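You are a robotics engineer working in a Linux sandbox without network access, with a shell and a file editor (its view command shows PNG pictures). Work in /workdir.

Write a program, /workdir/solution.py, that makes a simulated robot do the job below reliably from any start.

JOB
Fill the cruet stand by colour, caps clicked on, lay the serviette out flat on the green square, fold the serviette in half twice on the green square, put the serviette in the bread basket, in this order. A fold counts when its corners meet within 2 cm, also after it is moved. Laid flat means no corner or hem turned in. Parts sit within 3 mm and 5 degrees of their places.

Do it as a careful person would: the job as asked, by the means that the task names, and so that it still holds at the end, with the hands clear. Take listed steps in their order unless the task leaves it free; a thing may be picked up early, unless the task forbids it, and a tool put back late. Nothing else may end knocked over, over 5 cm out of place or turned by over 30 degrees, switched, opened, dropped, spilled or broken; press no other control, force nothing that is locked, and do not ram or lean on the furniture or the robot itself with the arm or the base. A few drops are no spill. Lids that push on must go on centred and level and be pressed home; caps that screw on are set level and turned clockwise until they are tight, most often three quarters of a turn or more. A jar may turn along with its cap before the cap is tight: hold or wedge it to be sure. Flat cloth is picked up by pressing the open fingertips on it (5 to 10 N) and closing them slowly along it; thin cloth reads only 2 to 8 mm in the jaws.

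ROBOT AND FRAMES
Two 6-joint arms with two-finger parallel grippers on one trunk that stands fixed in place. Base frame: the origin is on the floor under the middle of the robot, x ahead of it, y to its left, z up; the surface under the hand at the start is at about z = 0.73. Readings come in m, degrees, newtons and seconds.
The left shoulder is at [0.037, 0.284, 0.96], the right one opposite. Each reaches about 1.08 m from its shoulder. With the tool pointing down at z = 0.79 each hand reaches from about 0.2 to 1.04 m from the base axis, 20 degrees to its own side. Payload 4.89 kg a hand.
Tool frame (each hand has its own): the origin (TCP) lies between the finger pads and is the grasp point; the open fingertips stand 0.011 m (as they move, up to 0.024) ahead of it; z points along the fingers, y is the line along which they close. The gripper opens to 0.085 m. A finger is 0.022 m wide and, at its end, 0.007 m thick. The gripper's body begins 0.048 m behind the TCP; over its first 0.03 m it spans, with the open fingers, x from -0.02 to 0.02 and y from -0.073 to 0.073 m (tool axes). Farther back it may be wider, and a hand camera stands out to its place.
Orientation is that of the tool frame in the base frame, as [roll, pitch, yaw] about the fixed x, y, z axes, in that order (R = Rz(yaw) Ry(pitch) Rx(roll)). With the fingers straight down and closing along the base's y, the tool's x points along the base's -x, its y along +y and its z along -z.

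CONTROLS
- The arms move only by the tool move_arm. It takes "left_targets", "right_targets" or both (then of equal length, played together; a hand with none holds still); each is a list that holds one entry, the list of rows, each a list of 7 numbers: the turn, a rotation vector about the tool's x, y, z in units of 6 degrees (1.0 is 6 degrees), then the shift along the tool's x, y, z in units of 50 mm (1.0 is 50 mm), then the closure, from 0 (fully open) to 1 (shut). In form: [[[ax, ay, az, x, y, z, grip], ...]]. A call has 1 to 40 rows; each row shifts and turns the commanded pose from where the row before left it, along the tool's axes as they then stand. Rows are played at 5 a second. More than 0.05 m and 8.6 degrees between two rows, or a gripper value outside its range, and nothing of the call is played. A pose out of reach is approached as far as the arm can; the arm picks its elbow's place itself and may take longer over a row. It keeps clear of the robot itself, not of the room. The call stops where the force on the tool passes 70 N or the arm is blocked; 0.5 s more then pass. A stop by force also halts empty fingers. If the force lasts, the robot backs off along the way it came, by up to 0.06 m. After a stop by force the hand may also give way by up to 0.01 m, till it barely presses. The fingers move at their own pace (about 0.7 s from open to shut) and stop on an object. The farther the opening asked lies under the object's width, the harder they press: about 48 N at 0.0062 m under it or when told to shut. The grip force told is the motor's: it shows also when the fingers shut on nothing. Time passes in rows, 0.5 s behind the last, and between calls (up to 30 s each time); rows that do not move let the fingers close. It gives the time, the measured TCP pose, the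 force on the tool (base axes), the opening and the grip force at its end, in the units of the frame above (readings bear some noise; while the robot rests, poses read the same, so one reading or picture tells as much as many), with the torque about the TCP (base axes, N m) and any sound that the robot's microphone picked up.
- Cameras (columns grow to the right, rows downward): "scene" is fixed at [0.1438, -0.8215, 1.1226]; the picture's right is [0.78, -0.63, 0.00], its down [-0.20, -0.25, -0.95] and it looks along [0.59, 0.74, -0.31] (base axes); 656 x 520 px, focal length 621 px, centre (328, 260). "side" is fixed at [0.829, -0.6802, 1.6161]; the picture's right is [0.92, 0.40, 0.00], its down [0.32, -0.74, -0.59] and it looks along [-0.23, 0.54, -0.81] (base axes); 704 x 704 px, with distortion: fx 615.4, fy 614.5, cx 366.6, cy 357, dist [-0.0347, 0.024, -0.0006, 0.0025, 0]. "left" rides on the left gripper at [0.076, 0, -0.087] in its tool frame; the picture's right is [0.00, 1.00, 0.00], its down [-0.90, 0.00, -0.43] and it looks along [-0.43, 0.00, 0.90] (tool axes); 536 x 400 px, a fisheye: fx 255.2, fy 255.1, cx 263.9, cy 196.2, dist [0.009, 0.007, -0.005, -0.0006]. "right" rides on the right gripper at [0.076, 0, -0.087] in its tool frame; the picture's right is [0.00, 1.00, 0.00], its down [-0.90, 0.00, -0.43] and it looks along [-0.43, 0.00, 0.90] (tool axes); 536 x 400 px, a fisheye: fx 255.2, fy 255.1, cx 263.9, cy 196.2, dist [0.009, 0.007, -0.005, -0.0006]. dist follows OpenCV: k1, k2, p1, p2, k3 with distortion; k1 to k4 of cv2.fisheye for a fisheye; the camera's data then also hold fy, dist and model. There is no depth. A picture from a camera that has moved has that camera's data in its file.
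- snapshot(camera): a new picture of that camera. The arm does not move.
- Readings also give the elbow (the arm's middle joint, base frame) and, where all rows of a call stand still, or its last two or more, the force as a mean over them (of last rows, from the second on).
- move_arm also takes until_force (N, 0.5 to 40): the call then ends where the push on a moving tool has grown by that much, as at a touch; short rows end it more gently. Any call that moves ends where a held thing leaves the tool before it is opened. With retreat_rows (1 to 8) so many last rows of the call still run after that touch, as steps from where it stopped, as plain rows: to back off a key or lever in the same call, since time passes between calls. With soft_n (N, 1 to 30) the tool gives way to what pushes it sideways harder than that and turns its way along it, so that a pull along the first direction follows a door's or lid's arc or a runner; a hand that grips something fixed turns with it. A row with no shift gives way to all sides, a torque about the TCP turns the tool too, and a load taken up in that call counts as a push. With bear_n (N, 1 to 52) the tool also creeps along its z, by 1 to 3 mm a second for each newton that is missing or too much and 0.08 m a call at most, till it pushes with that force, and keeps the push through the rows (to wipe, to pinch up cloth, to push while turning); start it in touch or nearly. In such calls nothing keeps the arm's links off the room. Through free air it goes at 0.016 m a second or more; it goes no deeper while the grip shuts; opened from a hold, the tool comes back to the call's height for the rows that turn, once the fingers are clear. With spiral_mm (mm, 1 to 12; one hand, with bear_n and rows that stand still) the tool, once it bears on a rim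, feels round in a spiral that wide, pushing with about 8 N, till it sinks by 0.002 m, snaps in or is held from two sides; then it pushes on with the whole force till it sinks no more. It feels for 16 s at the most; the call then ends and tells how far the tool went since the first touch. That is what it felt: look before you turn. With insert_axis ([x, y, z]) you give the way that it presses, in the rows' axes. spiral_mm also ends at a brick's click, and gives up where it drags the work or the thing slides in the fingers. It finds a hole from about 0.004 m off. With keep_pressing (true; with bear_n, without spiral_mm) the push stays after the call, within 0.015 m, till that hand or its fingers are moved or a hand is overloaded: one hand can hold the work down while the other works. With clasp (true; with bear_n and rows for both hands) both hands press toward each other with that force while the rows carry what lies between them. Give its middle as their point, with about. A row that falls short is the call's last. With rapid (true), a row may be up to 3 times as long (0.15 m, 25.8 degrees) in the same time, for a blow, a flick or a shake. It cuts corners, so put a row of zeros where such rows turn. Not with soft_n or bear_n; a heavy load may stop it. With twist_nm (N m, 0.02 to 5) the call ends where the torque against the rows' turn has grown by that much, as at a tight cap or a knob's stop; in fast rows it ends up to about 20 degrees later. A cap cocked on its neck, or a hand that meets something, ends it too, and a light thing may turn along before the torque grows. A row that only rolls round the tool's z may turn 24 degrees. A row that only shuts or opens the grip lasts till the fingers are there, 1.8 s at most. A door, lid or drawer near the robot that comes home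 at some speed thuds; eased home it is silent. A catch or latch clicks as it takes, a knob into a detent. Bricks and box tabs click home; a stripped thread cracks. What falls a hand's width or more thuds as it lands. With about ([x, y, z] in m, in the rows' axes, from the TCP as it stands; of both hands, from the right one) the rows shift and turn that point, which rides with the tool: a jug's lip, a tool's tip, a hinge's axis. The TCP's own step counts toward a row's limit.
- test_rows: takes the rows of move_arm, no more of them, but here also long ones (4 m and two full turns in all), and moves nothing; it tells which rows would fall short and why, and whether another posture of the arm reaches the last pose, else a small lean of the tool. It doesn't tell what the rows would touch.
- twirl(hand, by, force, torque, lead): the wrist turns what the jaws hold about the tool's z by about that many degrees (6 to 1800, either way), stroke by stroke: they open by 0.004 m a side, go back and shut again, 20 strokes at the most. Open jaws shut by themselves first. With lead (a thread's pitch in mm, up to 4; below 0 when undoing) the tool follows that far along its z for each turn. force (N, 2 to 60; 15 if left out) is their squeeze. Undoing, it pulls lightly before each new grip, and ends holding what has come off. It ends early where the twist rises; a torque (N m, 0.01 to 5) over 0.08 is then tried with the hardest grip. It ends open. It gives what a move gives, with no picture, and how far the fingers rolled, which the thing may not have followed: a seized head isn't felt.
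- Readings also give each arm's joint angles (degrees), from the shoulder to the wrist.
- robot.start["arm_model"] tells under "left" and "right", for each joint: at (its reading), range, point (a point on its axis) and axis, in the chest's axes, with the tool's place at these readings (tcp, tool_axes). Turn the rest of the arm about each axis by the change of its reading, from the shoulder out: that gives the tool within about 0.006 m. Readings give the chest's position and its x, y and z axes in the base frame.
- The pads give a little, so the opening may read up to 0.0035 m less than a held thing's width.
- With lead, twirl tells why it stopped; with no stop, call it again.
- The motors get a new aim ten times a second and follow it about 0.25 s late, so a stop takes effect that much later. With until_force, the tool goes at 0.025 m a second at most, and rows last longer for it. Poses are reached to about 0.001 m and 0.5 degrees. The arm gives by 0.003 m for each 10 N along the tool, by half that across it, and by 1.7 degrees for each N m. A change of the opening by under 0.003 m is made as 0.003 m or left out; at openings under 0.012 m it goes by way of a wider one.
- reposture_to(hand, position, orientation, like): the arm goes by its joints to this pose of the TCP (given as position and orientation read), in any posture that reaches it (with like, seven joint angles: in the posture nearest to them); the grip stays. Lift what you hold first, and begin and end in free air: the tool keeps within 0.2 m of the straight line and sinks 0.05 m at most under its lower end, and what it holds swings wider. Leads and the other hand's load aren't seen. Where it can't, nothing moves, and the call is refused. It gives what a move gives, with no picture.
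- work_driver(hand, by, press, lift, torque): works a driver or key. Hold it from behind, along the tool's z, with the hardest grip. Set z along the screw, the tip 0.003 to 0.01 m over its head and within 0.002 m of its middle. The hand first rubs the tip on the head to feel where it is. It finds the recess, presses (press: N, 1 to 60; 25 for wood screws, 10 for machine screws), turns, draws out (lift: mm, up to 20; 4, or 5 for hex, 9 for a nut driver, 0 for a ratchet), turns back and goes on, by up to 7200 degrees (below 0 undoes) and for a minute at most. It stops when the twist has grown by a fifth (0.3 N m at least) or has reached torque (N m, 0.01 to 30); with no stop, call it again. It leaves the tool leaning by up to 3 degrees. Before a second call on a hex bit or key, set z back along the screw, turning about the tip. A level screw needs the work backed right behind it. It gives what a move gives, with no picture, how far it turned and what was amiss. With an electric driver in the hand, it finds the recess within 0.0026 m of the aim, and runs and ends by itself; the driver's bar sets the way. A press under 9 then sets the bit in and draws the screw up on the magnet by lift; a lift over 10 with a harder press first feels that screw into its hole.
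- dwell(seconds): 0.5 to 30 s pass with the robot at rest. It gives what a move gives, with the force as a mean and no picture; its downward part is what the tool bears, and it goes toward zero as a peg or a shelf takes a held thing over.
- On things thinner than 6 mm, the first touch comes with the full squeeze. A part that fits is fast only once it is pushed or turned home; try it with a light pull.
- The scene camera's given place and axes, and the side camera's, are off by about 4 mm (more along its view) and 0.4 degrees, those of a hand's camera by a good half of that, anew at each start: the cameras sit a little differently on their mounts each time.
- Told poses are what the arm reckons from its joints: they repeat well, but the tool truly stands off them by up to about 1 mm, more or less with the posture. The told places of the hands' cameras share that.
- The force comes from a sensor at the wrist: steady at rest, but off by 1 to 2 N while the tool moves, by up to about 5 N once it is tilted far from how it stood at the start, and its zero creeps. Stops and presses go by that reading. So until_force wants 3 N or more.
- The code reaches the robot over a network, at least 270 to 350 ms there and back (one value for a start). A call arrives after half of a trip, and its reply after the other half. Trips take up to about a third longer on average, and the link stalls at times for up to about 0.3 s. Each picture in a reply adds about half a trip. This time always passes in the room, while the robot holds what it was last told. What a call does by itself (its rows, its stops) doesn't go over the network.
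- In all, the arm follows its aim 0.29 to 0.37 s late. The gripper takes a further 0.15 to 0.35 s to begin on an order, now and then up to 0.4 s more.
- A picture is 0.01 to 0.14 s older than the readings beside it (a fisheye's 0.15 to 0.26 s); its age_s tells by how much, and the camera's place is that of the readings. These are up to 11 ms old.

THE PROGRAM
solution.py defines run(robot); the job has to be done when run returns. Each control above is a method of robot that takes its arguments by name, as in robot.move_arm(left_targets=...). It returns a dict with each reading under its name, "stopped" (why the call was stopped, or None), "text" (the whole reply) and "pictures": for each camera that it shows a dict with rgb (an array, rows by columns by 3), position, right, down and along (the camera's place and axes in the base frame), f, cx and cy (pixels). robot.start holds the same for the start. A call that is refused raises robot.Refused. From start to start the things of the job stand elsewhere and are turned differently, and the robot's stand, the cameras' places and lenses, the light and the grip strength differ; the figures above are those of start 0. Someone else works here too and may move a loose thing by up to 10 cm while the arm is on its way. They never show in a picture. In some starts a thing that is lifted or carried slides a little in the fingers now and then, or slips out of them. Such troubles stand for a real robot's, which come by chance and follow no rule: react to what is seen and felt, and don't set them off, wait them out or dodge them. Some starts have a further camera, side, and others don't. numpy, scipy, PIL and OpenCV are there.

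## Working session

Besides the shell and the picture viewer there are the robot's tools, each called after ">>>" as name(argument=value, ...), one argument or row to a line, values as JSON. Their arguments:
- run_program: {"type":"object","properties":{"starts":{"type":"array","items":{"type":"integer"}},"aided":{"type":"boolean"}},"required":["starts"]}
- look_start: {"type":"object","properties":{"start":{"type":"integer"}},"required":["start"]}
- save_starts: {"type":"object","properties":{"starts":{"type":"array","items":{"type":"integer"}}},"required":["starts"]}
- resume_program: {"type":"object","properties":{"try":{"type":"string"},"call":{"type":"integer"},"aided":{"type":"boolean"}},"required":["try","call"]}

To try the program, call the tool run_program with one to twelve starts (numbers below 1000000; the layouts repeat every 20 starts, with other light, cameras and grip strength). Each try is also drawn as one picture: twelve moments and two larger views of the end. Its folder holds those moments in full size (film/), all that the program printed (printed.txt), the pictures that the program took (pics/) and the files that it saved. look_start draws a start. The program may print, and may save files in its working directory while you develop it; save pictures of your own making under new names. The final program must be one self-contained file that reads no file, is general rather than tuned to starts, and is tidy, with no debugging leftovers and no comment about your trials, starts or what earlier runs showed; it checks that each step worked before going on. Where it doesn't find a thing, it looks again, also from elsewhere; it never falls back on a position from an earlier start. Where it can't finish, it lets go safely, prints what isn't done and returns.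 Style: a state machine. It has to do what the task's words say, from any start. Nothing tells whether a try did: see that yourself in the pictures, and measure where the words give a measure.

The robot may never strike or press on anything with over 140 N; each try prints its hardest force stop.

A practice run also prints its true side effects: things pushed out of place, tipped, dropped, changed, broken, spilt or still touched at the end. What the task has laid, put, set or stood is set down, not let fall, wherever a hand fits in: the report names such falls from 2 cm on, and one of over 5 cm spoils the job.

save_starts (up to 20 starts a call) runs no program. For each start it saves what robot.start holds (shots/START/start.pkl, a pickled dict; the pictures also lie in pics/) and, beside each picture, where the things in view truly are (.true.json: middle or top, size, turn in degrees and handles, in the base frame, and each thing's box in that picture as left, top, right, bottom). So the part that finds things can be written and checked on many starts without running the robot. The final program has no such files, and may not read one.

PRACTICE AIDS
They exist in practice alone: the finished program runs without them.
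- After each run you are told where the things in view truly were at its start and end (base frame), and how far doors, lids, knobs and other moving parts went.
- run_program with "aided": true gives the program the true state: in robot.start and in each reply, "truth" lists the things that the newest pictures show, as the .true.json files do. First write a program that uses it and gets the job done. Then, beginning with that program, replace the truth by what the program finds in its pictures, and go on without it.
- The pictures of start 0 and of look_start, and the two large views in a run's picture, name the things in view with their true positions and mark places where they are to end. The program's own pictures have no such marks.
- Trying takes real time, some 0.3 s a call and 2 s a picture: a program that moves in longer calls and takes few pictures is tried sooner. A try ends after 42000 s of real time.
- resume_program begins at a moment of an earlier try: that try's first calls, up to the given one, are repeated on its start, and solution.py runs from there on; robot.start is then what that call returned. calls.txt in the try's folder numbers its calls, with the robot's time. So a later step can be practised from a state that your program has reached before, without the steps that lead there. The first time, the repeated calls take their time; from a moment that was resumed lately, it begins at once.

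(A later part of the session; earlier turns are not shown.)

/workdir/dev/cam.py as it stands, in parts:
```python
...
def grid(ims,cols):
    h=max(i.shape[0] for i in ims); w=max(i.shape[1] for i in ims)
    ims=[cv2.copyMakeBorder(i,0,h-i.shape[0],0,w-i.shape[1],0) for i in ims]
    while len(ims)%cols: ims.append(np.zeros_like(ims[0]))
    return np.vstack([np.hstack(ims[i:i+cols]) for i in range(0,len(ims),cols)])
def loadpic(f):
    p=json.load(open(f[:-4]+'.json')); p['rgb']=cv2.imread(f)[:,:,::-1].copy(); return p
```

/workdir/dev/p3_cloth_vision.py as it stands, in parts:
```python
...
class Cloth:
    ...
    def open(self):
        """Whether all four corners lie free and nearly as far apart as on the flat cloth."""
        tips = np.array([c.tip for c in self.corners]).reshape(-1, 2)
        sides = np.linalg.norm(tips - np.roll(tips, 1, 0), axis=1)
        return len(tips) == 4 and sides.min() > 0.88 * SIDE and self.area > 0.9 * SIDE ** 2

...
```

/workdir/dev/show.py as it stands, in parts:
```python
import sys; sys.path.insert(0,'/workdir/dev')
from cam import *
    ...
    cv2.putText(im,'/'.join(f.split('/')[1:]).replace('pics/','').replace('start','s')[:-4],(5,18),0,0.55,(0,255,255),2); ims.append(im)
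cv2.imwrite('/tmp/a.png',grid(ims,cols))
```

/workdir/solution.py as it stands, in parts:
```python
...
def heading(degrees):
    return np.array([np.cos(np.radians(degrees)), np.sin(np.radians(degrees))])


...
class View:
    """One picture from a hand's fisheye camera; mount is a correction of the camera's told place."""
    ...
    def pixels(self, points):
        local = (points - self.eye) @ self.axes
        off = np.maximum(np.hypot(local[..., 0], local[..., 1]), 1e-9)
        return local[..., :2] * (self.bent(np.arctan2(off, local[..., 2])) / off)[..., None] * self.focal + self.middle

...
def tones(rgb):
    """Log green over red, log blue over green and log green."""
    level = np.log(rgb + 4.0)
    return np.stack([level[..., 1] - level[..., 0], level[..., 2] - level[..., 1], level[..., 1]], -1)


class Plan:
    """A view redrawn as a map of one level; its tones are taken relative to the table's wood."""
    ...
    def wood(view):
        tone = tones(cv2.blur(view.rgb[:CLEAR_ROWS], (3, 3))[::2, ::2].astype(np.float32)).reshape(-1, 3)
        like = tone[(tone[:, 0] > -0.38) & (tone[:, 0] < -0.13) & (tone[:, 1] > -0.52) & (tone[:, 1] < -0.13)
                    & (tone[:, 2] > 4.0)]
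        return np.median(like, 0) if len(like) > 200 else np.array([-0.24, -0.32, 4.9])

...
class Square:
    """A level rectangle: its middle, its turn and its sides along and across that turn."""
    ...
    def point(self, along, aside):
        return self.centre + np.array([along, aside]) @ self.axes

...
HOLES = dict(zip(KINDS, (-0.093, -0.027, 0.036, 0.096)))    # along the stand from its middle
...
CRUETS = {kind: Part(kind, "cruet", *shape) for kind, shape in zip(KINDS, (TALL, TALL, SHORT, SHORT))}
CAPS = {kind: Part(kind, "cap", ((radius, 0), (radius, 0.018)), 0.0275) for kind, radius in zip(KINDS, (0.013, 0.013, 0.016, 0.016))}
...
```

>>> run_program(
  starts=[120,121,122,123,124,125,126,129,131,133,136,138],
  aided=true,
)

```text
start 120: the program ran to its end; ended at 522 s after 265 calls; force stops 0; side effects: none; picture: runs/030_start120/film.png
truly, at the start (base frame, m): cruet stand middle [0.687, -0.315, 0.742], turned -85.0 degrees; oil cruet middle [0.572, -0.446, 0.78], turned 171.0 degrees; vinegar cruet middle [0.581, -0.212, 0.78], turned -50.0 degrees; salt cruet middle [0.6, -0.296, 0.757], turned -78.0 degrees; pepper cruet middle [0.602, -0.362, 0.757], turned -83.0 degrees; oil cap middle [0.52, -0.246, 0.739], turned -112.0 degrees; vinegar cap middle [0.54, -0.332, 0.739], turned -131.0 degrees; salt cap middle [0.514, -0.39, 0.739], turned 83.0 degrees; pepper cap middle [0.551, -0.1, 0.739], turned 47.0 degrees; serviette middle [0.697, 0.045, 0.748], its own corners [[0.68, 0.114, 0.731], [0.627, 0.055, 0.731], [0.745, -0.075, 0.731], [0.783, 0.071, 0.731]], 28% lying open; green square top [0.7, 0.35, 0.73], turned -90.0 degrees; basket top [0.853, -0.32, 0.734], turned -90.0 degrees; bread basket middle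 [0.853, -0.32, 0.75], turned -90.0 degrees
truly, at the end (base frame, m): cruet stand middle [0.689, -0.315, 0.742], turned -85.0 degrees; oil cruet middle [0.682, -0.222, 0.788], turned 176.0 degrees; vinegar cruet middle [0.688, -0.287, 0.788], turned -44.0 degrees; salt cruet middle [0.694, -0.351, 0.765], turned -104.0 degrees; pepper cruet middle [0.699, -0.411, 0.765], turned -54.0 degrees; oil cap middle [0.682, -0.222, 0.838], turned -107.0 degrees; vinegar cap middle [0.688, -0.287, 0.838], turned -125.0 degrees; salt cap middle [0.694, -0.351, 0.793], turned 84.0 degrees; pepper cap middle [0.699, -0.411, 0.793], turned 53.0 degrees; serviette middle [0.697, 0.045, 0.748], its own corners [[0.68, 0.114, 0.731], [0.627, 0.055, 0.731], [0.745, -0.075, 0.731], [0.783, 0.071, 0.731]], 28% lying open; green square top [0.7, 0.35, 0.73], turned -90.0 degrees; basket top [0.853, -0.32, 0.734], turned -90.0 degrees; bread basket middle [0.853, -0.32, 0.75], turned -90.0 degrees; folded t-shirt middle [1.1, -0.33, 0.74], turned 89.0 degrees; folded t-shirt middle [1.11, -0.326, 0.761], turned 91.0 degrees
SLIP oil cruet None 0.0391 [ 0.  0. -5.] 0 [0.761, 0.861] 
[0.7, 0.35] -0.2303 lanes 0.0 -0.025 turn at -0.025 quarter -0.025 0000000 0 00000000022--- 0

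start 121: the program ran to its end; ended at 503 s after 256 calls; force stops 0; side effects: none; picture: runs/030_start121/film.png
truly, at the start (base frame, m): cruet stand middle [0.68, -0.388, 0.742], turned -97.0 degrees; oil cruet middle [0.595, -0.475, 0.78], turned -90.0 degrees; vinegar cruet middle [0.588, -0.243, 0.78], turned -90.0 degrees; salt cruet middle [0.552, -0.298, 0.757], turned -91.0 degrees; pepper cruet middle [0.595, -0.4, 0.757], turned -90.0 degrees; oil cap middle [0.534, -0.352, 0.739], turned 7.0 degrees; vinegar cap middle [0.521, -0.443, 0.739], turned 92.0 degrees; salt cap middle [0.537, -0.5, 0.739], turned 41.0 degrees; pepper cap middle [0.514, -0.108, 0.739], turned -87.0 degrees; serviette middle [0.671, -0.053, 0.746], its own corners [[0.674, 0.008, 0.73], [0.61, -0.048, 0.731], [0.665, -0.182, 0.731], [0.75, -0.067, 0.731]], 31% lying open; green square top [0.7, 0.3, 0.73], turned -90.0 degrees; basket top [0.853, -0.37, 0.734], turned -90.0 degrees; bread basket middle [0.853, -0.37, 0.75], turned -90.0 degrees
truly, at the end (base frame, m): cruet stand middle [0.681, -0.388, 0.742], turned -97.0 degrees; oil cruet middle [0.693, -0.296, 0.788], turned -87.0 degrees; vinegar cruet middle [0.685, -0.361, 0.788], turned -83.0 degrees; salt cruet middle [0.678, -0.424, 0.765], turned -88.0 degrees; pepper cruet middle [0.67, -0.483, 0.765], turned -157.0 degrees; oil cap middle [0.693, -0.296, 0.838], turned 9.0 degrees; vinegar cap middle [0.685, -0.361, 0.838], turned 96.0 degrees; salt cap middle [0.678, -0.424, 0.793], turned 45.0 degrees; pepper cap middle [0.67, -0.483, 0.793], turned -81.0 degrees; serviette middle [0.671, -0.053, 0.746], its own corners [[0.674, 0.008, 0.73], [0.61, -0.048, 0.731], [0.665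, -0.182, 0.731], [0.75, -0.067, 0.731]], 31% lying open; green square top [0.7, 0.3, 0.73], turned -90.0 degrees; basket top [0.853, -0.37, 0.734], turned -90.0 degrees; bread basket middle [0.853, -0.37, 0.75], turned -90.0 degrees; folded t-shirt middle [1.1, -0.38, 0.74], turned 89.0 degrees; folded t-shirt middle [1.11, -0.376, 0.761], turned 91.0 degrees; fondue leaflet middle [0.909, -0.285, 0.503], turned -90.0 degrees
MOVED late pepper cap [ 0.027 -0.094]
[0.7, 0.3] -0.2299 lanes 0.0 0.0 turn at -0.0 quarter 0.0 0000000 0 00000000000002 0

start 122: the program ran to its end; ended at 520 s after 249 calls; force stops 0; side effects: none; picture: runs/030_start122/film.png
truly, at the start (base frame, m): cruet stand middle [0.695, -0.538, 0.742], turned -92.0 degrees; oil cruet middle [0.563, -0.619, 0.78], turned 42.0 degrees; vinegar cruet middle [0.61, -0.413, 0.78], turned -91.0 degrees; salt cruet middle [0.603, -0.482, 0.757], turned -111.0 degrees; pepper cruet middle [0.555, -0.543, 0.757], turned 14.0 degrees; oil cap middle [0.612, -0.537, 0.739], turned -120.0 degrees; vinegar cap middle [0.542, -0.388, 0.739], turned -100.0 degrees; salt cap middle [0.499, -0.615, 0.739], turned -14.0 degrees; pepper cap middle [0.516, -0.312, 0.739], turned 167.0 degrees; serviette middle [0.698, -0.195, 0.746], its own corners [[0.699, -0.14, 0.733], [0.633, -0.184, 0.731], [0.689, -0.316, 0.731], [0.784, -0.161, 0.731]], 32% lying open; green square top [0.7, 0.15, 0.73], turned -90.0 degrees; basket top [0.853, -0.52, 0.734], turned -90.0 degrees; bread basket middle [0.853, -0.52, 0.75], turned -90.0 degrees
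truly, at the end (base frame, m): cruet stand middle [0.696, -0.539, 0.742], turned -92.0 degrees; oil cruet middle [0.7, -0.445, 0.788], turned 41.0 degrees; vinegar cruet middle [0.697, -0.511, 0.788], turned -103.0 degrees; salt cruet middle [0.696, -0.575, 0.765], turned -154.0 degrees; pepper cruet middle [0.694, -0.635, 0.765], turned 11.0 degrees; oil cap middle [0.7, -0.445, 0.838], turned -92.0 degrees; vinegar cap middle [0.697, -0.511, 0.838], turned -106.0 degrees; salt cap middle [0.696, -0.575, 0.793], turned -17.0 degrees; pepper cap middle [0.694, -0.635, 0.793], turned 164.0 degrees; serviette middle [0.698, -0.195, 0.746], its own corners [[0.699, -0.14, 0.733], [0.633, -0.184, 0.731], [0.689, -0.316, 0.731], [0.784, -0.161, 0.731]], 32% lying open; green square top [0.7, 0.15, 0.73], turned -90.0 degrees; basket top [0.853, -0.52, 0.734], turned -90.0 degrees; bread basket middle [0.853, -0.52, 0.75], turned -90.0 degrees; folded t-shirt middle [1.1, -0.53, 0.74], turned 89.0 degrees; folded t-shirt middle [1.11, -0.526, 0.761], turned 91.0 degrees
[0.7, 0.15] -0.2294 lanes 0.0 0.0 turn at -0.0 quarter 0.0 0000000 0 00000000000000 0

start 123: the program ran to its end; ended at 537 s after 268 calls; force stops 0; side effects: none; picture: runs/030_start123/film.png
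truly, at the start (base frame, m): cruet stand middle [0.596, -0.388, 0.742], turned -87.0 degrees; oil cruet middle [0.493, -0.487, 0.78], turned -100.0 degrees; vinegar cruet middle [0.462, -0.246, 0.78], turned -96.0 degrees; salt cruet middle [0.508, -0.314, 0.757], turned -64.0 degrees; pepper cruet middle [0.473, -0.406, 0.757], turned 138.0 degrees; oil cap middle [0.451, -0.324, 0.739], turned -31.0 degrees; vinegar cap middle [0.397, -0.378, 0.739], turned 156.0 degrees; salt cap middle [0.422, -0.468, 0.739], turned 154.0 degrees; pepper cap middle [0.456, -0.158, 0.739], turned -132.0 degrees; serviette middle [0.564, -0.033, 0.746], its own corners [[0.553, 0.028, 0.731], [0.49, -0.031, 0.731], [0.534, -0.18, 0.731], [0.688, -0.049, 0.731]], 37% lying open; green square top [0.6, 0.3, 0.73], turned -90.0 degrees; basket top [0.753, -0.37, 0.734], turned -90.0 degrees; bread basket middle [0.753, -0.37, 0.75], turned -90.0 degrees
truly, at the end (base frame, m): cruet stand middle [0.597, -0.388, 0.742], turned -87.0 degrees; oil cruet middle [0.593, -0.295, 0.788], turned -93.0 degrees; vinegar cruet middle [0.596, -0.361, 0.788], turned -94.0 degrees; salt cruet middle [0.6, -0.424, 0.765], turned -122.0 degrees; pepper cruet middle [0.604, -0.484, 0.765], turned 160.0 degrees; oil cap middle [0.593, -0.295, 0.838], turned -28.0 degrees; vinegar cap middle [0.596, -0.361, 0.838], turned 159.0 degrees; salt cap middle [0.6, -0.424, 0.793], turned 157.0 degrees; pepper cap middle [0.604, -0.484, 0.793], turned -129.0 degrees; serviette middle [0.564, -0.033, 0.746], its own corners [[0.553, 0.028, 0.731], [0.49, -0.031, 0.731], [0.534, -0.18, 0.731], [0.688, -0.049, 0.731]], 37% lying open; green square top [0.6, 0.3, 0.73], turned -90.0 degrees; basket top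 [0.753, -0.37, 0.734], turned -90.0 degrees; bread basket middle [0.753, -0.37, 0.75], turned -90.0 degrees; folded t-shirt middle [1.0, -0.379, 0.74], turned 89.0 degrees; folded t-shirt middle [1.01, -0.375, 0.761], turned 91.0 degrees
[0.6, 0.3] -0.2302 lanes 0.0 0.0 turn at -0.0 quarter 0.0 0000000 0 33333000000000 0

start 124: the program ran to its end; ended at 498 s after 266 calls; force stops 0; side effects: none; picture: runs/030_start124/film.png
truly, at the start (base frame, m): cruet stand middle [0.59, -0.396, 0.742], turned 83.0 degrees; oil cruet middle [0.478, -0.477, 0.78], turned -74.0 degrees; vinegar cruet middle [0.465, -0.205, 0.78], turned -88.0 degrees; salt cruet middle [0.505, -0.348, 0.757], turned -90.0 degrees; pepper cruet middle [0.461, -0.405, 0.757], turned -81.0 degrees; oil cap middle [0.492, -0.282, 0.739], turned -63.0 degrees; vinegar cap middle [0.416, -0.305, 0.739], turned 122.0 degrees; salt cap middle [0.414, -0.464, 0.739], turned -101.0 degrees; pepper cap middle [0.448, -0.147, 0.739], turned 120.0 degrees; serviette middle [0.513, -0.049, 0.746], its own corners [[0.515, 0.013, 0.73], [0.445, -0.025, 0.731], [0.518, -0.181, 0.731], [0.615, -0.102, 0.731]], 30% lying open; green square top [0.6, 0.3, 0.73], turned -90.0 degrees; basket top [0.753, -0.37, 0.734], turned -90.0 degrees; bread basket middle [0.753, -0.37, 0.75], turned -90.0 degrees
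truly, at the end (base frame, m): cruet stand middle [0.591, -0.396, 0.742], turned 83.0 degrees; oil cruet middle [0.58, -0.489, 0.788], turned -72.0 degrees; vinegar cruet middle [0.588, -0.423, 0.788], turned -86.0 degrees; salt cruet middle [0.595, -0.36, 0.765], turned -87.0 degrees; pepper cruet middle [0.603, -0.301, 0.765], turned -74.0 degrees; oil cap middle [0.58, -0.489, 0.838], turned -63.0 degrees; vinegar cap middle [0.588, -0.423, 0.838], turned 125.0 degrees; salt cap middle [0.595, -0.36, 0.793], turned -98.0 degrees; pepper cap middle [0.603, -0.301, 0.793], turned 118.0 degrees; serviette middle [0.513, -0.049, 0.746], its own corners [[0.515, 0.013, 0.73], [0.445, -0.025, 0.731], [0.518, -0.181, 0.731], [0.615, -0.102, 0.731]], 30% lying open; green square top [0.6, 0.3, 0.73], turned -90.0 degrees; basket top [0.753, -0.37, 0.734], turned -90.0 degrees; bread basket middle [0.753, -0.37, 0.75], turned -90.0 degrees; folded t-shirt middle [1.0, -0.38, 0.74], turned 89.0 degrees; folded t-shirt middle [1.01, -0.376, 0.761], turned 91.0 degrees
MOVED late pepper cruet [ 0.027 -0.058]
[0.6, 0.3] -0.2297 lanes 0.0 0.0 turn at -0.0 quarter 0.0 0000000 0 33333000000000 0

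start 125: the program ran to its end; ended at 504 s after 249 calls; force stops 0; side effects: none; picture: runs/030_start125/film.png
truly, at the start (base frame, m): cruet stand middle [0.704, -0.418, 0.742], turned 90.0 degrees; oil cruet middle [0.601, -0.533, 0.78], turned -145.0 degrees; vinegar cruet middle [0.518, -0.257, 0.78], turned -96.0 degrees; salt cruet middle [0.612, -0.398, 0.757], turned -97.0 degrees; pepper cruet middle [0.622, -0.463, 0.757], turned -69.0 degrees; oil cap middle [0.493, -0.369, 0.739], turned -6.0 degrees; vinegar cap middle [0.553, -0.431, 0.739], turned 85.0 degrees; salt cap middle [0.511, -0.543, 0.739], turned 179.0 degrees; pepper cap middle [0.567, -0.322, 0.739], turned 170.0 degrees; serviette middle [0.655, -0.082, 0.746], its own corners [[0.639, -0.023, 0.731], [0.591, -0.089, 0.731], [0.684, -0.202, 0.731], [0.78, -0.088, 0.731]], 31% lying open; green square top [0.7, 0.25, 0.73], turned -90.0 degrees; basket top [0.853, -0.42, 0.734], turned -90.0 degrees
truly, at the end (base frame, m): cruet stand middle [0.705, -0.418, 0.742], turned 90.0 degrees; oil cruet middle [0.705, -0.511, 0.788], turned -145.0 degrees; vinegar cruet middle [0.705, -0.446, 0.788], turned -97.0 degrees; salt cruet middle [0.706, -0.382, 0.765], turned -107.0 degrees; pepper cruet middle [0.706, -0.323, 0.765], turned 1.0 degrees; oil cap middle [0.705, -0.511, 0.838], turned -6.0 degrees; vinegar cap middle [0.705, -0.446, 0.838], turned 84.0 degrees; salt cap middle [0.706, -0.382, 0.793], turned 179.0 degrees; pepper cap middle [0.706, -0.323, 0.793], turned 169.0 degrees; serviette middle [0.655, -0.082, 0.746], its own corners [[0.639, -0.023, 0.731], [0.591, -0.089, 0.731], [0.684, -0.202, 0.731], [0.78, -0.088, 0.731]], 31%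 lying open; green square top [0.7, 0.25, 0.73], turned -90.0 degrees; basket top [0.853, -0.42, 0.734], turned -90.0 degrees; bread basket middle [0.853, -0.42, 0.75], turned -90.0 degrees; folded t-shirt middle [1.1, -0.429, 0.74], turned 89.0 degrees; folded t-shirt middle [1.11, -0.425, 0.761], turned 91.0 degrees; fondue leaflet middle [0.909, -0.335, 0.503], turned -90.0 degrees
[0.7, 0.25] -0.2298 lanes 0.0 0.0 turn at -0.0 quarter 0.0 0000000 0 00000000000000 0

start 126: the program ran to its end; ended at 535 s after 277 calls; force stops 0; side effects: none; picture: runs/030_start126/film.png
truly, at the start (base frame, m): cruet stand middle [0.595, -0.428, 0.742], turned -93.0 degrees; oil cruet middle [0.502, -0.518, 0.78], turned 84.0 degrees; vinegar cruet middle [0.5, -0.297, 0.78], turned -91.0 degrees; salt cruet middle [0.506, -0.378, 0.757], turned 110.0 degrees; pepper cruet middle [0.482, -0.454, 0.757], turned -108.0 degrees; oil cap middle [0.45, -0.362, 0.739], turned -65.0 degrees; vinegar cap middle [0.4, -0.486, 0.739], turned 48.0 degrees; salt cap middle [0.392, -0.54, 0.739], turned -14.0 degrees; pepper cap middle [0.446, -0.202, 0.739], turned 38.0 degrees; serviette middle [0.571, -0.112, 0.746], its own corners [[0.562, -0.04, 0.73], [0.495, -0.11, 0.731], [0.567, -0.246, 0.731], [0.692, -0.115, 0.731]], 34% lying open; green square top [0.6, 0.25, 0.73], turned -90.0 degrees; basket top [0.753, -0.428, 0.734], turned -91.0 degrees; bread basket middle [0.753, -0.428, 0.75], turned -91.0 degrees
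truly, at the end (base frame, m): cruet stand middle [0.596, -0.428, 0.742], turned -93.0 degrees; oil cruet middle [0.602, -0.335, 0.788], turned 86.0 degrees; vinegar cruet middle [0.598, -0.402, 0.788], turned -94.0 degrees; salt cruet middle [0.595, -0.464, 0.765], turned 47.0 degrees; pepper cruet middle [0.592, -0.524, 0.765], turned -92.0 degrees; oil cap middle [0.602, -0.335, 0.838], turned -68.0 degrees; vinegar cap middle [0.598, -0.402, 0.838], turned 45.0 degrees; salt cap middle [0.595, -0.464, 0.793], turned -17.0 degrees; pepper cap middle [0.592, -0.524, 0.793], turned 30.0 degrees; serviette middle [0.571, -0.112, 0.746], its own corners [[0.562, -0.04, 0.73], [0.495, -0.11, 0.731], [0.567, -0.246, 0.731], [0.692, -0.115, 0.731]], 34% lying open; green square top [0.6, 0.25, 0.73], turned -90.0 degrees; basket top [0.753, -0.428, 0.734], turned -91.0 degrees; bread basket middle [0.753, -0.428, 0.75], turned -91.0 degrees; folded t-shirt middle [1.0, -0.43, 0.74], turned 89.0 degrees; folded t-shirt middle [1.01, -0.426, 0.761], turned 91.0 degrees; fondue leaflet middle [0.809, -0.335, 0.503], turned -90.0 degrees
[0.6, 0.25] -0.2303 lanes 0.0 0.017 turn at 0.017 quarter 0.017 0000000 0 --333333000000 3

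start 129: the program ran to its end; ended at 501 s after 250 calls; force stops 0; side effects: none; picture: runs/030_start129/film.png
truly, at the start (base frame, m): cruet stand middle [0.641, -0.484, 0.742], turned -86.0 degrees; oil cruet middle [0.525, -0.561, 0.78], turned 3.0 degrees; vinegar cruet middle [0.475, -0.366, 0.78], turned -98.0 degrees; salt cruet middle [0.538, -0.411, 0.757], turned -69.0 degrees; pepper cruet middle [0.519, -0.501, 0.757], turned 1.0 degrees; oil cap middle [0.471, -0.434, 0.739], turned 88.0 degrees; vinegar cap middle [0.454, -0.482, 0.739], turned 148.0 degrees; salt cap middle [0.443, -0.551, 0.739], turned 54.0 degrees; pepper cap middle [0.503, -0.189, 0.739], turned 16.0 degrees; serviette middle [0.629, -0.142, 0.746], its own corners [[0.628, -0.069, 0.731], [0.547, -0.125, 0.731], [0.613, -0.278, 0.731], [0.719, -0.163, 0.731]], 35% lying open; green square top [0.65, 0.2, 0.73], turned -90.0 degrees; basket top [0.803, -0.47, 0.734], turned -90.0 degrees; bread basket middle [0.803, -0.47, 0.75], turned -90.0 degrees
truly, at the end (base frame, m): cruet stand middle [0.642, -0.484, 0.742], turned -86.0 degrees; oil cruet middle [0.533, -0.561, 0.78], turned 7.0 degrees; vinegar cruet middle [0.641, -0.457, 0.788], turned -94.0 degrees; salt cruet middle [0.646, -0.519, 0.765], turned -47.0 degrees; pepper cruet middle [0.65, -0.58, 0.765], turned 4.0 degrees; oil cap middle [0.533, -0.561, 0.83], turned 91.0 degrees; vinegar cap middle [0.641, -0.457, 0.838], turned 153.0 degrees; salt cap middle [0.646, -0.519, 0.793], turned 8.0 degrees; pepper cap middle [0.65, -0.58, 0.793], turned 19.0 degrees; serviette middle [0.629, -0.142, 0.746], its own corners [[0.628, -0.069, 0.731], [0.547, -0.125, 0.731], [0.613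, -0.278, 0.731], [0.719, -0.163, 0.731]], 35% lying open; green square top [0.65, 0.2, 0.73], turned -90.0 degrees; basket top [0.803, -0.47, 0.734], turned -90.0 degrees; bread basket middle [0.803, -0.47, 0.75], turned -90.0 degrees; folded t-shirt middle [1.05, -0.48, 0.74], turned 89.0 degrees; folded t-shirt middle [1.06, -0.476, 0.761], turned 91.0 degrees; fondue leaflet middle [0.859, -0.385, 0.503], turned -90.0 degrees
SLIP oil cruet stopped in row 7 (right hand): the held thing left the tool; the commanded pose is now the measured one 0.0211 [-56. -57. -66.] 0 [0.73, 0.83] 
[0.65, 0.2] -0.2301 lanes 0.0 0.0 turn at -0.0 quarter 0.0 0000000 0 00000000000000 0

start 131: the program ran to its end; ended at 518 s after 251 calls; force stops 0; side effects: none; picture: runs/030_start131/film.png
truly, at the start (base frame, m): cruet stand middle [0.643, -0.407, 0.742], turned -87.0 degrees; oil cruet middle [0.552, -0.533, 0.78], turned -95.0 degrees; vinegar cruet middle [0.521, -0.27, 0.78], turned -99.0 degrees; salt cruet middle [0.554, -0.371, 0.757], turned -70.0 degrees; pepper cruet middle [0.557, -0.461, 0.757], turned -64.0 degrees; oil cap middle [0.466, -0.241, 0.739], turned 70.0 degrees; vinegar cap middle [0.446, -0.474, 0.739], turned 153.0 degrees; salt cap middle [0.489, -0.529, 0.739], turned 94.0 degrees; pepper cap middle [0.471, -0.13, 0.739], turned -13.0 degrees; serviette middle [0.633, -0.05, 0.747], its own corners [[0.621, 0.008, 0.731], [0.556, -0.048, 0.731], [0.635, -0.19, 0.731], [0.741, -0.041, 0.731]], 31% lying open; green square top [0.65, 0.25, 0.73], turned -90.0 degrees; basket top [0.803, -0.42, 0.734], turned -90.0 degrees; bread basket middle [0.803, -0.42, 0.75], turned -90.0 degrees
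truly, at the end (base frame, m): cruet stand middle [0.644, -0.407, 0.742], turned -87.0 degrees; oil cruet middle [0.64, -0.315, 0.788], turned -92.0 degrees; vinegar cruet middle [0.643, -0.38, 0.788], turned -95.0 degrees; salt cruet middle [0.647, -0.443, 0.765], turned -135.0 degrees; pepper cruet middle [0.65, -0.504, 0.765], turned -46.0 degrees; oil cap middle [0.64, -0.315, 0.838], turned 73.0 degrees; vinegar cap middle [0.643, -0.38, 0.838], turned 157.0 degrees; salt cap middle [0.647, -0.443, 0.793], turned 101.0 degrees; pepper cap middle [0.65, -0.504, 0.793], turned -11.0 degrees; serviette middle [0.633, -0.05, 0.747], its own corners [[0.621, 0.008, 0.731], [0.556, -0.048, 0.731], [0.635, -0.19, 0.731], [0.741, -0.041, 0.731]], 31% lying open; green square top [0.65, 0.25, 0.73], turned -90.0 degrees; basket top [0.803, -0.42, 0.734], turned -90.0 degrees; bread basket middle [0.803, -0.42, 0.75], turned -90.0 degrees; folded t-shirt middle [1.05, -0.429, 0.74], turned 89.0 degrees; folded t-shirt middle [1.06, -0.425, 0.761], turned 91.0 degrees
[0.65, 0.25] -0.2304 lanes 0.0 0.0 turn at -0.0 quarter 0.0 0000000 0 00000000000000 0

start 133: the program ran to its end; ended at 519 s after 253 calls; force stops 0; side effects: none; picture: runs/030_start133/film.png
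truly, at the start (base frame, m): cruet stand middle [0.695, -0.385, 0.742], turned -89.0 degrees; oil cruet middle [0.604, -0.479, 0.78], turned 44.0 degrees; vinegar cruet middle [0.528, -0.258, 0.78], turned 100.0 degrees; salt cruet middle [0.599, -0.286, 0.757], turned -91.0 degrees; pepper cruet middle [0.603, -0.396, 0.757], turned -20.0 degrees; oil cap middle [0.535, -0.316, 0.739], turned -97.0 degrees; vinegar cap middle [0.54, -0.371, 0.739], turned -33.0 degrees; salt cap middle [0.535, -0.507, 0.739], turned -108.0 degrees; pepper cap middle [0.539, -0.146, 0.739], turned 163.0 degrees; serviette middle [0.657, -0.066, 0.747], its own corners [[0.675, 0.005, 0.731], [0.586, -0.029, 0.731], [0.654, -0.189, 0.731], [0.753, -0.064, 0.731]], 31% lying open; green square top [0.7, 0.3, 0.73], turned -90.0 degrees; basket top [0.852, -0.262, 0.734], turned -91.0 degrees; bread basket middle [0.852, -0.262, 0.75], turned -91.0 degrees
truly, at the end (base frame, m): cruet stand middle [0.697, -0.385, 0.742], turned -89.0 degrees; oil cruet middle [0.695, -0.293, 0.788], turned 45.0 degrees; vinegar cruet middle [0.697, -0.358, 0.788], turned 101.0 degrees; salt cruet middle [0.698, -0.421, 0.765], turned -130.0 degrees; pepper cruet middle [0.699, -0.481, 0.765], turned 9.0 degrees; oil cap middle [0.695, -0.293, 0.838], turned -99.0 degrees; vinegar cap middle [0.697, -0.358, 0.838], turned -30.0 degrees; salt cap middle [0.698, -0.421, 0.793], turned -106.0 degrees; pepper cap middle [0.699, -0.481, 0.793], turned 165.0 degrees; serviette middle [0.657, -0.066, 0.747], its own corners [[0.675, 0.005, 0.731], [0.586, -0.029, 0.731], [0.654, -0.189, 0.731], [0.753, -0.064, 0.731]], 31% lying open; green square top [0.7, 0.3, 0.73], turned -90.0 degrees; basket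 top [0.852, -0.262, 0.734], turned -91.0 degrees; bread basket middle [0.852, -0.262, 0.75], turned -91.0 degrees; folded t-shirt middle [1.11, -0.376, 0.761], turned 91.0 degrees; folded t-shirt middle [1.1, -0.38, 0.74], turned 89.0 degrees; fondue leaflet middle [0.909, -0.285, 0.503], turned -90.0 degrees
[0.7, 0.3] -0.2299 lanes 0.0 0.0 turn at -0.0 quarter 0.0 0000000 0 00000000000022 0

start 136: the program ran to its end; ended at 499 s after 296 calls; force stops 0; side effects: none; picture: runs/030_start136/film.png
truly, at the start (base frame, m): cruet stand middle [0.571, -0.478, 0.742], turned -90.0 degrees; oil cruet middle [0.493, -0.563, 0.78], turned -84.0 degrees; vinegar cruet middle [0.469, -0.367, 0.78], turned -82.0 degrees; salt cruet middle [0.483, -0.442, 0.757], turned -125.0 degrees; pepper cruet middle [0.495, -0.5, 0.757], turned -90.0 degrees; oil cap middle [0.418, -0.423, 0.739], turned 116.0 degrees; vinegar cap middle [0.424, -0.519, 0.739], turned 0.0 degrees; salt cap middle [0.41, -0.621, 0.739], turned -110.0 degrees; pepper cap middle [0.419, -0.293, 0.739], turned -129.0 degrees; serviette middle [0.564, -0.155, 0.746], its own corners [[0.568, -0.09, 0.731], [0.493, -0.134, 0.731], [0.558, -0.286, 0.731], [0.648, -0.158, 0.731]], 31% lying open; green square top [0.6, 0.2, 0.73], turned -90.0 degrees; basket top [0.738, -0.437, 0.734], turned -96.0 degrees; bread basket middle [0.738, -0.437, 0.75], turned -96.0 degrees
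truly, at the end (base frame, m): cruet stand middle [0.572, -0.478, 0.742], turned -90.0 degrees; oil cruet middle [0.572, -0.385, 0.788], turned -84.0 degrees; vinegar cruet middle [0.572, -0.451, 0.788], turned -83.0 degrees; salt cruet middle [0.572, -0.515, 0.765], turned 170.0 degrees; pepper cruet middle [0.573, -0.574, 0.765], turned -169.0 degrees; oil cap middle [0.572, -0.385, 0.838], turned 116.0 degrees; vinegar cap middle [0.572, -0.451, 0.838], turned -1.0 degrees; salt cap middle [0.572, -0.515, 0.793], turned -110.0 degrees; pepper cap middle [0.573, -0.574, 0.793], turned -125.0 degrees; serviette middle [0.564, -0.155, 0.746], its own corners [[0.568, -0.09, 0.731], [0.493, -0.134, 0.731], [0.558, -0.286, 0.731], [0.648, -0.158, 0.731]], 31% lying open; green square top [0.6, 0.2, 0.73], turned -90.0 degrees; basket top [0.738, -0.437, 0.734], turned -96.0 degrees; bread basket middle [0.738, -0.437, 0.75], turned -96.0 degrees; folded t-shirt middle [1.0, -0.479, 0.74], turned 89.0 degrees; folded t-shirt middle [1.01, -0.475, 0.761], turned 91.0 degrees
MOVED late salt cruet [-0.027  0.069]
[0.6, 0.2] -0.2298 lanes 0.017 0.042 turn at 0.042 quarter 0.042 ---0000 0 -----333333000 3

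start 138: the program ran to its end; ended at 495 s after 259 calls; force stops 0; side effects: none; picture: runs/030_start138/film.png
truly, at the start (base frame, m): cruet stand middle [0.586, -0.313, 0.742], turned -97.0 degrees; oil cruet middle [0.47, -0.45, 0.78], turned -58.0 degrees; vinegar cruet middle [0.419, -0.154, 0.78], turned 76.0 degrees; salt cruet middle [0.481, -0.242, 0.757], turned -83.0 degrees; pepper cruet middle [0.481, -0.309, 0.757], turned -92.0 degrees; oil cap middle [0.411, -0.315, 0.739], turned -37.0 degrees; vinegar cap middle [0.493, -0.359, 0.739], turned 61.0 degrees; salt cap middle [0.392, -0.414, 0.739], turned 79.0 degrees; pepper cap middle [0.415, -0.244, 0.739], turned 114.0 degrees; serviette middle [0.571, -0.003, 0.746], its own corners [[0.594, 0.06, 0.731], [0.504, 0.034, 0.733], [0.533, -0.123, 0.731], [0.647, 0.004, 0.731]], 31% lying open; green square top [0.6, 0.35, 0.73], turned -90.0 degrees; basket top [0.753, -0.32, 0.734], turned -90.0 degrees; bread basket middle [0.753, -0.32, 0.75], turned -90.0 degrees
truly, at the end (base frame, m): cruet stand middle [0.587, -0.313, 0.742], turned -97.0 degrees; oil cruet middle [0.599, -0.221, 0.788], turned -55.0 degrees; vinegar cruet middle [0.591, -0.286, 0.788], turned 80.0 degrees; salt cruet middle [0.583, -0.35, 0.765], turned -81.0 degrees; pepper cruet middle [0.576, -0.409, 0.765], turned -90.0 degrees; oil cap middle [0.599, -0.221, 0.838], turned -34.0 degrees; vinegar cap middle [0.591, -0.286, 0.838], turned 65.0 degrees; salt cap middle [0.583, -0.35, 0.793], turned 82.0 degrees; pepper cap middle [0.576, -0.409, 0.793], turned 115.0 degrees; serviette middle [0.571, -0.003, 0.746], its own corners [[0.594, 0.06, 0.731], [0.504, 0.034, 0.733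], [0.533, -0.123, 0.731], [0.647, 0.004, 0.731]], 31% lying open; green square top [0.6, 0.35, 0.73], turned -90.0 degrees; basket top [0.753, -0.32, 0.734], turned -90.0 degrees; bread basket middle [0.753, -0.32, 0.75], turned -90.0 degrees; folded t-shirt middle [1.0, -0.329, 0.74], turned 89.0 degrees; folded t-shirt middle [1.01, -0.325, 0.761], turned 91.0 degrees
[0.6, 0.35] -0.2301 lanes 0.0 0.0 turn at -0.0 quarter 0.0 0000000 0 33000000000000 0
('turn', 219, 'out of reach', '\nright hand out of reach, approached as far as the arm can: row 2 (row 2: the arm would meet the other arm; short by 0.012 m and 0.0 degrees)\nright joints allow a turn ab')
```

```bash
cd /workdir; for s in 120 129 136; do grep -h DONE runs/030_start$s/log.txt | cut -c6-170; done; grep -h DONE runs/030_start*/log.txt | grep -c spiral; grep -h DONE runs/030_start*/log.txt | grep cap | grep -vc snap; grep -B4 -A6 'SLIP' runs/030_start129/log.txt | cut -c1-200; tail -1 runs/030_start129/log.txt | cut -c1-100
```

```text
oil cruet cl 0.056 yaw -90 z 0.067 w 0.0391 contact 0.0049  [1. 0.] [0.738, 0.838] 0
vinegar cruet cl 0.017 yaw -90 z 0.067 w 0.0396 contact 0.0002  [0. 1.] [0.738, 0.838] 0
salt cruet cl 0.015 yaw -40 z 0.067 w 0.0336 contact 0.0003  [-0. -0.] [0.738, 0.793] 0
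pepper cruet cl 0.017 yaw -90 z 0.036 w 0.0331 contact -0.0001  [ 1. -0.] [0.738, 0.793] 0
oil cap cl 0.062 yaw -90 z 0.120 w 0.0259 contact 0.0009  snap -0.0001 top -0.0011  -0.0013 [0. 0.] [0.829, 0.847] 0
vinegar cap cl 0.031 yaw -90 z 0.120 w 0.0259 contact 0.0012  snap -0.0005 top -0.0010  -0.0014 [1. 0.] [0.829, 0.847] 0
salt cap cl 0.104 yaw -90 z 0.075 w 0.0317 contact 0.0070 spiral 0.0002 snap -0.0042 top -0.0009  -0.0017 [1. 0.] [0.784, 0.802] 0
pepper cap cl 0.087 yaw -90 z 0.100 w 0.0319 contact 0.0083 spiral 0.0016 snap -0.0016 top -0.0010  -0.0018 [ 1. -1.] [0.784, 0.802] 0
oil cruet cl 0.032 yaw -90 z 0.067 w 0.0396 contact -0.0045  [-104. -170.] [0.73, 0.83] 0
vinegar cruet cl 0.025 yaw -90 z 0.067 w 0.0391 contact 0.0006  [-0.  1.] [0.738, 0.838] 0
salt cruet cl 0.018 yaw -90 z 0.036 w 0.0336 contact 0.0001  [ 0. -0.] [0.738, 0.793] 0
pepper cruet cl 0.025 yaw -90 z 0.112 w 0.0336 contact -0.0001  [ 0. -0.] [0.738, 0.793] 0
oil cap cl 0.024 yaw -90 z 0.120 w 0.0260 contact -0.0039  snap -0.0076 top -0.0040  -0.0084 [2. 0.] [0.821, 0.839] 0
vinegar cap cl 0.026 yaw -90 z 0.120 w 0.0256 contact 0.0016  snap 0.0000 top -0.0002  -0.0008 [ 1. -1.] [0.829, 0.847] 0
salt cap cl 0.022 yaw -40 z 0.121 w 0.0319 contact 0.0075 spiral 0.0010 snap -0.0005 top -0.0001  -0.0010 [0. 1.] [0.784, 0.802] 0
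pepper cap cl 0.173 yaw -90 z 0.129 w 0.0316 contact 0.0005  snap -0.0009 top -0.0000  -0.0009 [1. 0.] [0.784, 0.802] 0
oil cruet cl 0.035 yaw -90 z 0.067 w 0.0396 contact 0.0002  [0. 0.] [0.738, 0.838] 0
vinegar cruet cl 0.020 yaw -90 z 0.067 w 0.0396 contact 0.0009  [ 0. -0.] [0.738, 0.838] 0
salt cruet cl 0.012 yaw -30 z 0.067 w 0.0331 contact -0.0001  [0. 0.] [0.738, 0.793] 0
pepper cruet cl 0.024 yaw -10 z 0.036 w 0.0331 contact -0.0001  [0. 0.] [0.738, 0.793] 0
oil cap cl 0.060 yaw -90 z 0.120 w 0.0255 contact 0.0014  snap -0.0018 top -0.0001  -0.0006 [0. 0.] [0.829, 0.847] 0
vinegar cap cl 0.068 yaw -90 z 0.120 w 0.0260 contact 0.0010  snap -0.0023 top 0.0000  -0.0005 [1. 0.] [0.829, 0.847] 0
salt cap cl 0.095 yaw -90 z 0.075 w 0.0315 contact 0.0006  snap -0.0008 top 0.0001  -0.0007 [1. 0.] [0.784, 0.802] 0
pepper cap cl 0.082 yaw -90 z 0.084 w 0.0315 contact 0.0010  snap -0.0033 top -0.0001  -0.0008 [1. 0.] [0.784, 0.802] 0
14
1
#16 t88 c32.3 mv {'until_force': 8}  R[0.5245, -0.5613, 0.7933] F[0.2, -0.3, 0.1] w0.0564
#17 t95 c34.6 mv   R[0.5252, -0.5606, 0.7944] F[0.1, -0.1, -0.3] w0.0396
#18 t102 c36.7 mv  stopped in row 7 (right hand): the held thing left the tool; the commanded pose is now the measured one R[0.5869, -0.5042, 0.8601] F[-0.3, -0.5, -0.2] w0.0211
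#19 t105 c36.7 snapshot {'camera': 'right'} 
SLIP oil cruet stopped in row 7 (right hand): the held thing left the tool; the commanded pose is now the measured one 0.0211 [-56. -57. -66.] 0 [0.73, 0.83] 
#20 t113 c39.8 mv   R[0.6345, -0.3909, 0.8229] F[-0.2, 0.4, 0.4] w0.0
#21 t116 c39.8 snapshot {'camera': 'right'} 
#22 t126 c43.0 mv {'until_force': 5}  R[0.6347, -0.3905, 0.7975] F[0.3, 0.0, 0.3] w0.0
#23 t130 c44.8 mv   R[0.6348, -0.3905, 0.7976] F[-0.7, -0.2, 0.7] w0.0559
#24 t135 c46.3 mv   R[0.6345, -0.3908, 0.8678] F[-0.2, -0.1, -0.1] w0.0559
#25 t140 c48.2 mv   R[0.6394, -0.4592, 0.8985] F[-0.9, 0.1, 0.3] w0.06
#250 t1753 c501.0 mv   R[0.771, -0.5639, 0.8417] F[4.9, -2.9, 3.9] w0.0151
```

```bash
cd /workdir; ls runs/030_start121/pics | grep png | head -8; ls runs/030_start121/pics | grep -c png; cat > dev/cd.py <<'EOF'
import sys,json,glob; sys.path.insert(0,'/workdir/dev'); sys.path.insert(0,'/workdir')
from cam import *
STARTS=[120,121,122,123,124,125,126,129,131,133,136,138]
def data(s,run='030'):
    d=f'/workdir/runs/{run}_start{s}'; sh=json.load(open(d+'/shown.json')); pics=[f for f in sorted(glob.glob(d+'/pics/*.png')) if not f.split('/')[-1].startswith('000')]
    for e,f in zip(sh,pics): e['file']=f
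    return sh
EOF
python3 - <<'EOF'
import sys; sys.path.insert(0,'/workdir/dev')
from cd import *
D=data(121); pick=[D[0],D[1],D[2]]+[e for e in D if (e['part'],e['tag']) in (('oil cruet','pre'),('salt cruet','hover'),('salt cruet','rim'),('oil cap','pre'),('vinegar cap','hover'),('pepper cap','hover'))]
ims=[]
for e in pick:
    im=cv2.imread(e['file'])[:330]; cv2.putText(im,e['tag']+' '+e['part'],(5,320),0,0.7,(0,0,255),2); ims.append(im)
cv2.imwrite('/tmp/a.png',grid(ims,3))
EOF
```

```text
000_left.png
000_right.png
000_scene.png
000_side.png
004_right.png
006_right.png
009_right.png
011_right.png
53
```

View /tmp/a.png

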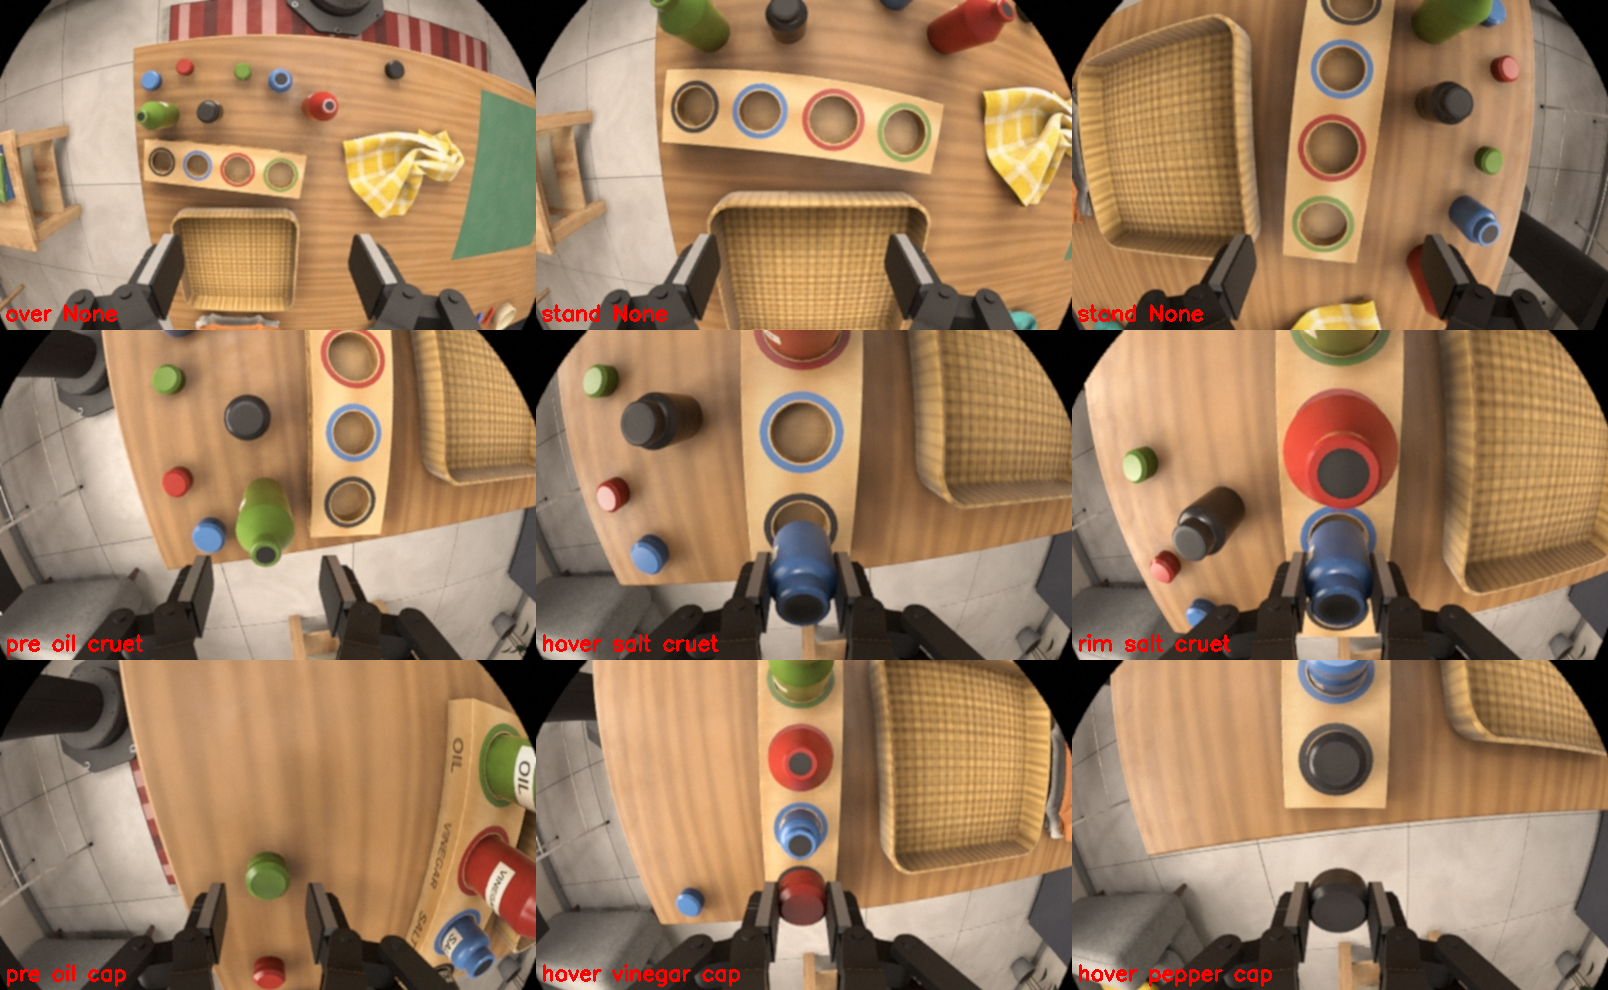

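```bash
cd /workdir; cat > /tmp/c1.py <<'EOF'
import sys; sys.path.insert(0,'/workdir/dev')
from cd import *
import os; os.chdir('/tmp/w')
import solution as S
pts={}; 
for s in STARTS:
    D=data(s)
    for e in D:
        if e['tag'] not in('over','stand','above','pre'): continue
        v=S.View(loadpic(e['file'])); tone=S.tones(cv2.GaussianBlur(v.rgb.astype(np.float32),(0,0),0.8))-S.Plan.wood(v)
        def add(k,P):
            uv=v.pixels(P); ok=(uv[:,1]>2)&(uv[:,1]<222)&(np.linalg.norm(uv-v.middle,axis=1)<245); uv=uv[ok].round().astype(int); pts.setdefault(k,[]).append(tone[uv[:,1],uv[:,0]])
        ang=np.array([S.heading(a) for a in range(0,360,40)])
        for part in list(S.CRUETS.values())+list(S.CAPS.values()):
            if e['tag'] in('above','pre') and e['part']!=str(part): continue
            t=e['truth'].get(str(part))
            if not t: continue
            add(str(part),np.concatenate([np.c_[t['centre'][:2]+0.6*r*ang,np.full(9,0.73+h)] for r,h in part.profile[:2]]))
        if e['tag']=='stand':
            t=e['truth']['cruet stand']; sq=S.Square(t['centre'][:2],t['yaw'],S.STAND)
            for k in S.KINDS: add(k+' ring',np.c_[sq.point(S.HOLES[k],0)+(S.CRUETS[k].radius+0.0043)*ang,np.full(9,0.754)])
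            add('stand',np.array([[*sq.point(u,w),0.754] for u in(-0.06,0.005,0.066) for w in(-0.022,0.022)]))
im=np.full((700,1400,3),255,np.uint8); col={'oil':(0,160,0),'vin':(0,0,220),'sal':(220,80,0),'pep':(0,0,0),'sta':(0,180,220)}
for k,P in pts.items():
    P=np.concatenate(P); print(k.ljust(14),len(P),*[np.percentile(P[:,i],[5,25,50,75,95]).round(2) for i in range(3)])
EOF
python3 /tmp/c1.py
```

```text
oil cruet      1129 [0.18 0.27 0.36 0.44 0.49] [-0.62 -0.5  -0.46 -0.4  -0.14] [-0.8  -0.53 -0.33 -0.07  0.25]
vinegar cruet  867 [-0.8  -0.73 -0.64 -0.51 -0.14] [-0.16 -0.05  0.07  0.19  0.29] [-1.38 -1.08 -0.86 -0.67 -0.38]
salt cruet     1423 [0.17 0.28 0.44 0.51 0.59] [0.3  0.44 0.57 0.63 0.67] [-0.87 -0.6  -0.39 -0.14  0.08]
pepper cruet   1363 [-0.06  0.06  0.17  0.2   0.23] [-0.06  0.15  0.27  0.3   0.34] [-1.33 -1.08 -0.83 -0.61 -0.33]
oil cap        1028 [0.17 0.36 0.42 0.45 0.48] [-0.51 -0.36 -0.29 -0.18 -0.02] [-0.9  -0.2   0.08  0.16  0.31]
vinegar cap    1014 [-0.73 -0.66 -0.61 -0.49 -0.03] [-0.11  0.16  0.23  0.26  0.3 ] [-1.49 -0.85 -0.6  -0.47  0.23]
salt cap       795 [0.3  0.44 0.56 0.6  0.63] [0.31 0.57 0.64 0.67 0.71] [-0.86 -0.22  0.01  0.06  0.35]
pepper cap     709 [-0.05  0.17  0.2   0.22  0.24] [0.04 0.27 0.31 0.34 0.37] [-1.27 -0.79 -0.57 -0.35  0.17]
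oil ring       313 [0.07 0.22 0.29 0.32 0.37] [-0.23 -0.14 -0.1  -0.06  0.02] [0.01 0.18 0.23 0.27 0.39]
vinegar ring   432 [-0.53 -0.38 -0.29 -0.15 -0.01] [0.03 0.11 0.16 0.2  0.24] [-0.55 -0.27 -0.15  0.02  0.26]
salt ring      432 [0.09 0.27 0.36 0.43 0.5 ] [0.14 0.39 0.51 0.57 0.62] [-0.05  0.07  0.13  0.19  0.36]
pepper ring    308 [0.05 0.09 0.11 0.13 0.17] [0.03 0.1  0.15 0.19 0.25] [-0.62 -0.46 -0.27 -0.06  0.28]
stand          288 [0.03 0.05 0.07 0.11 0.2 ] [-0.01  0.01  0.03  0.04  0.09] [0.29 0.36 0.4  0.44 0.5 ]
```

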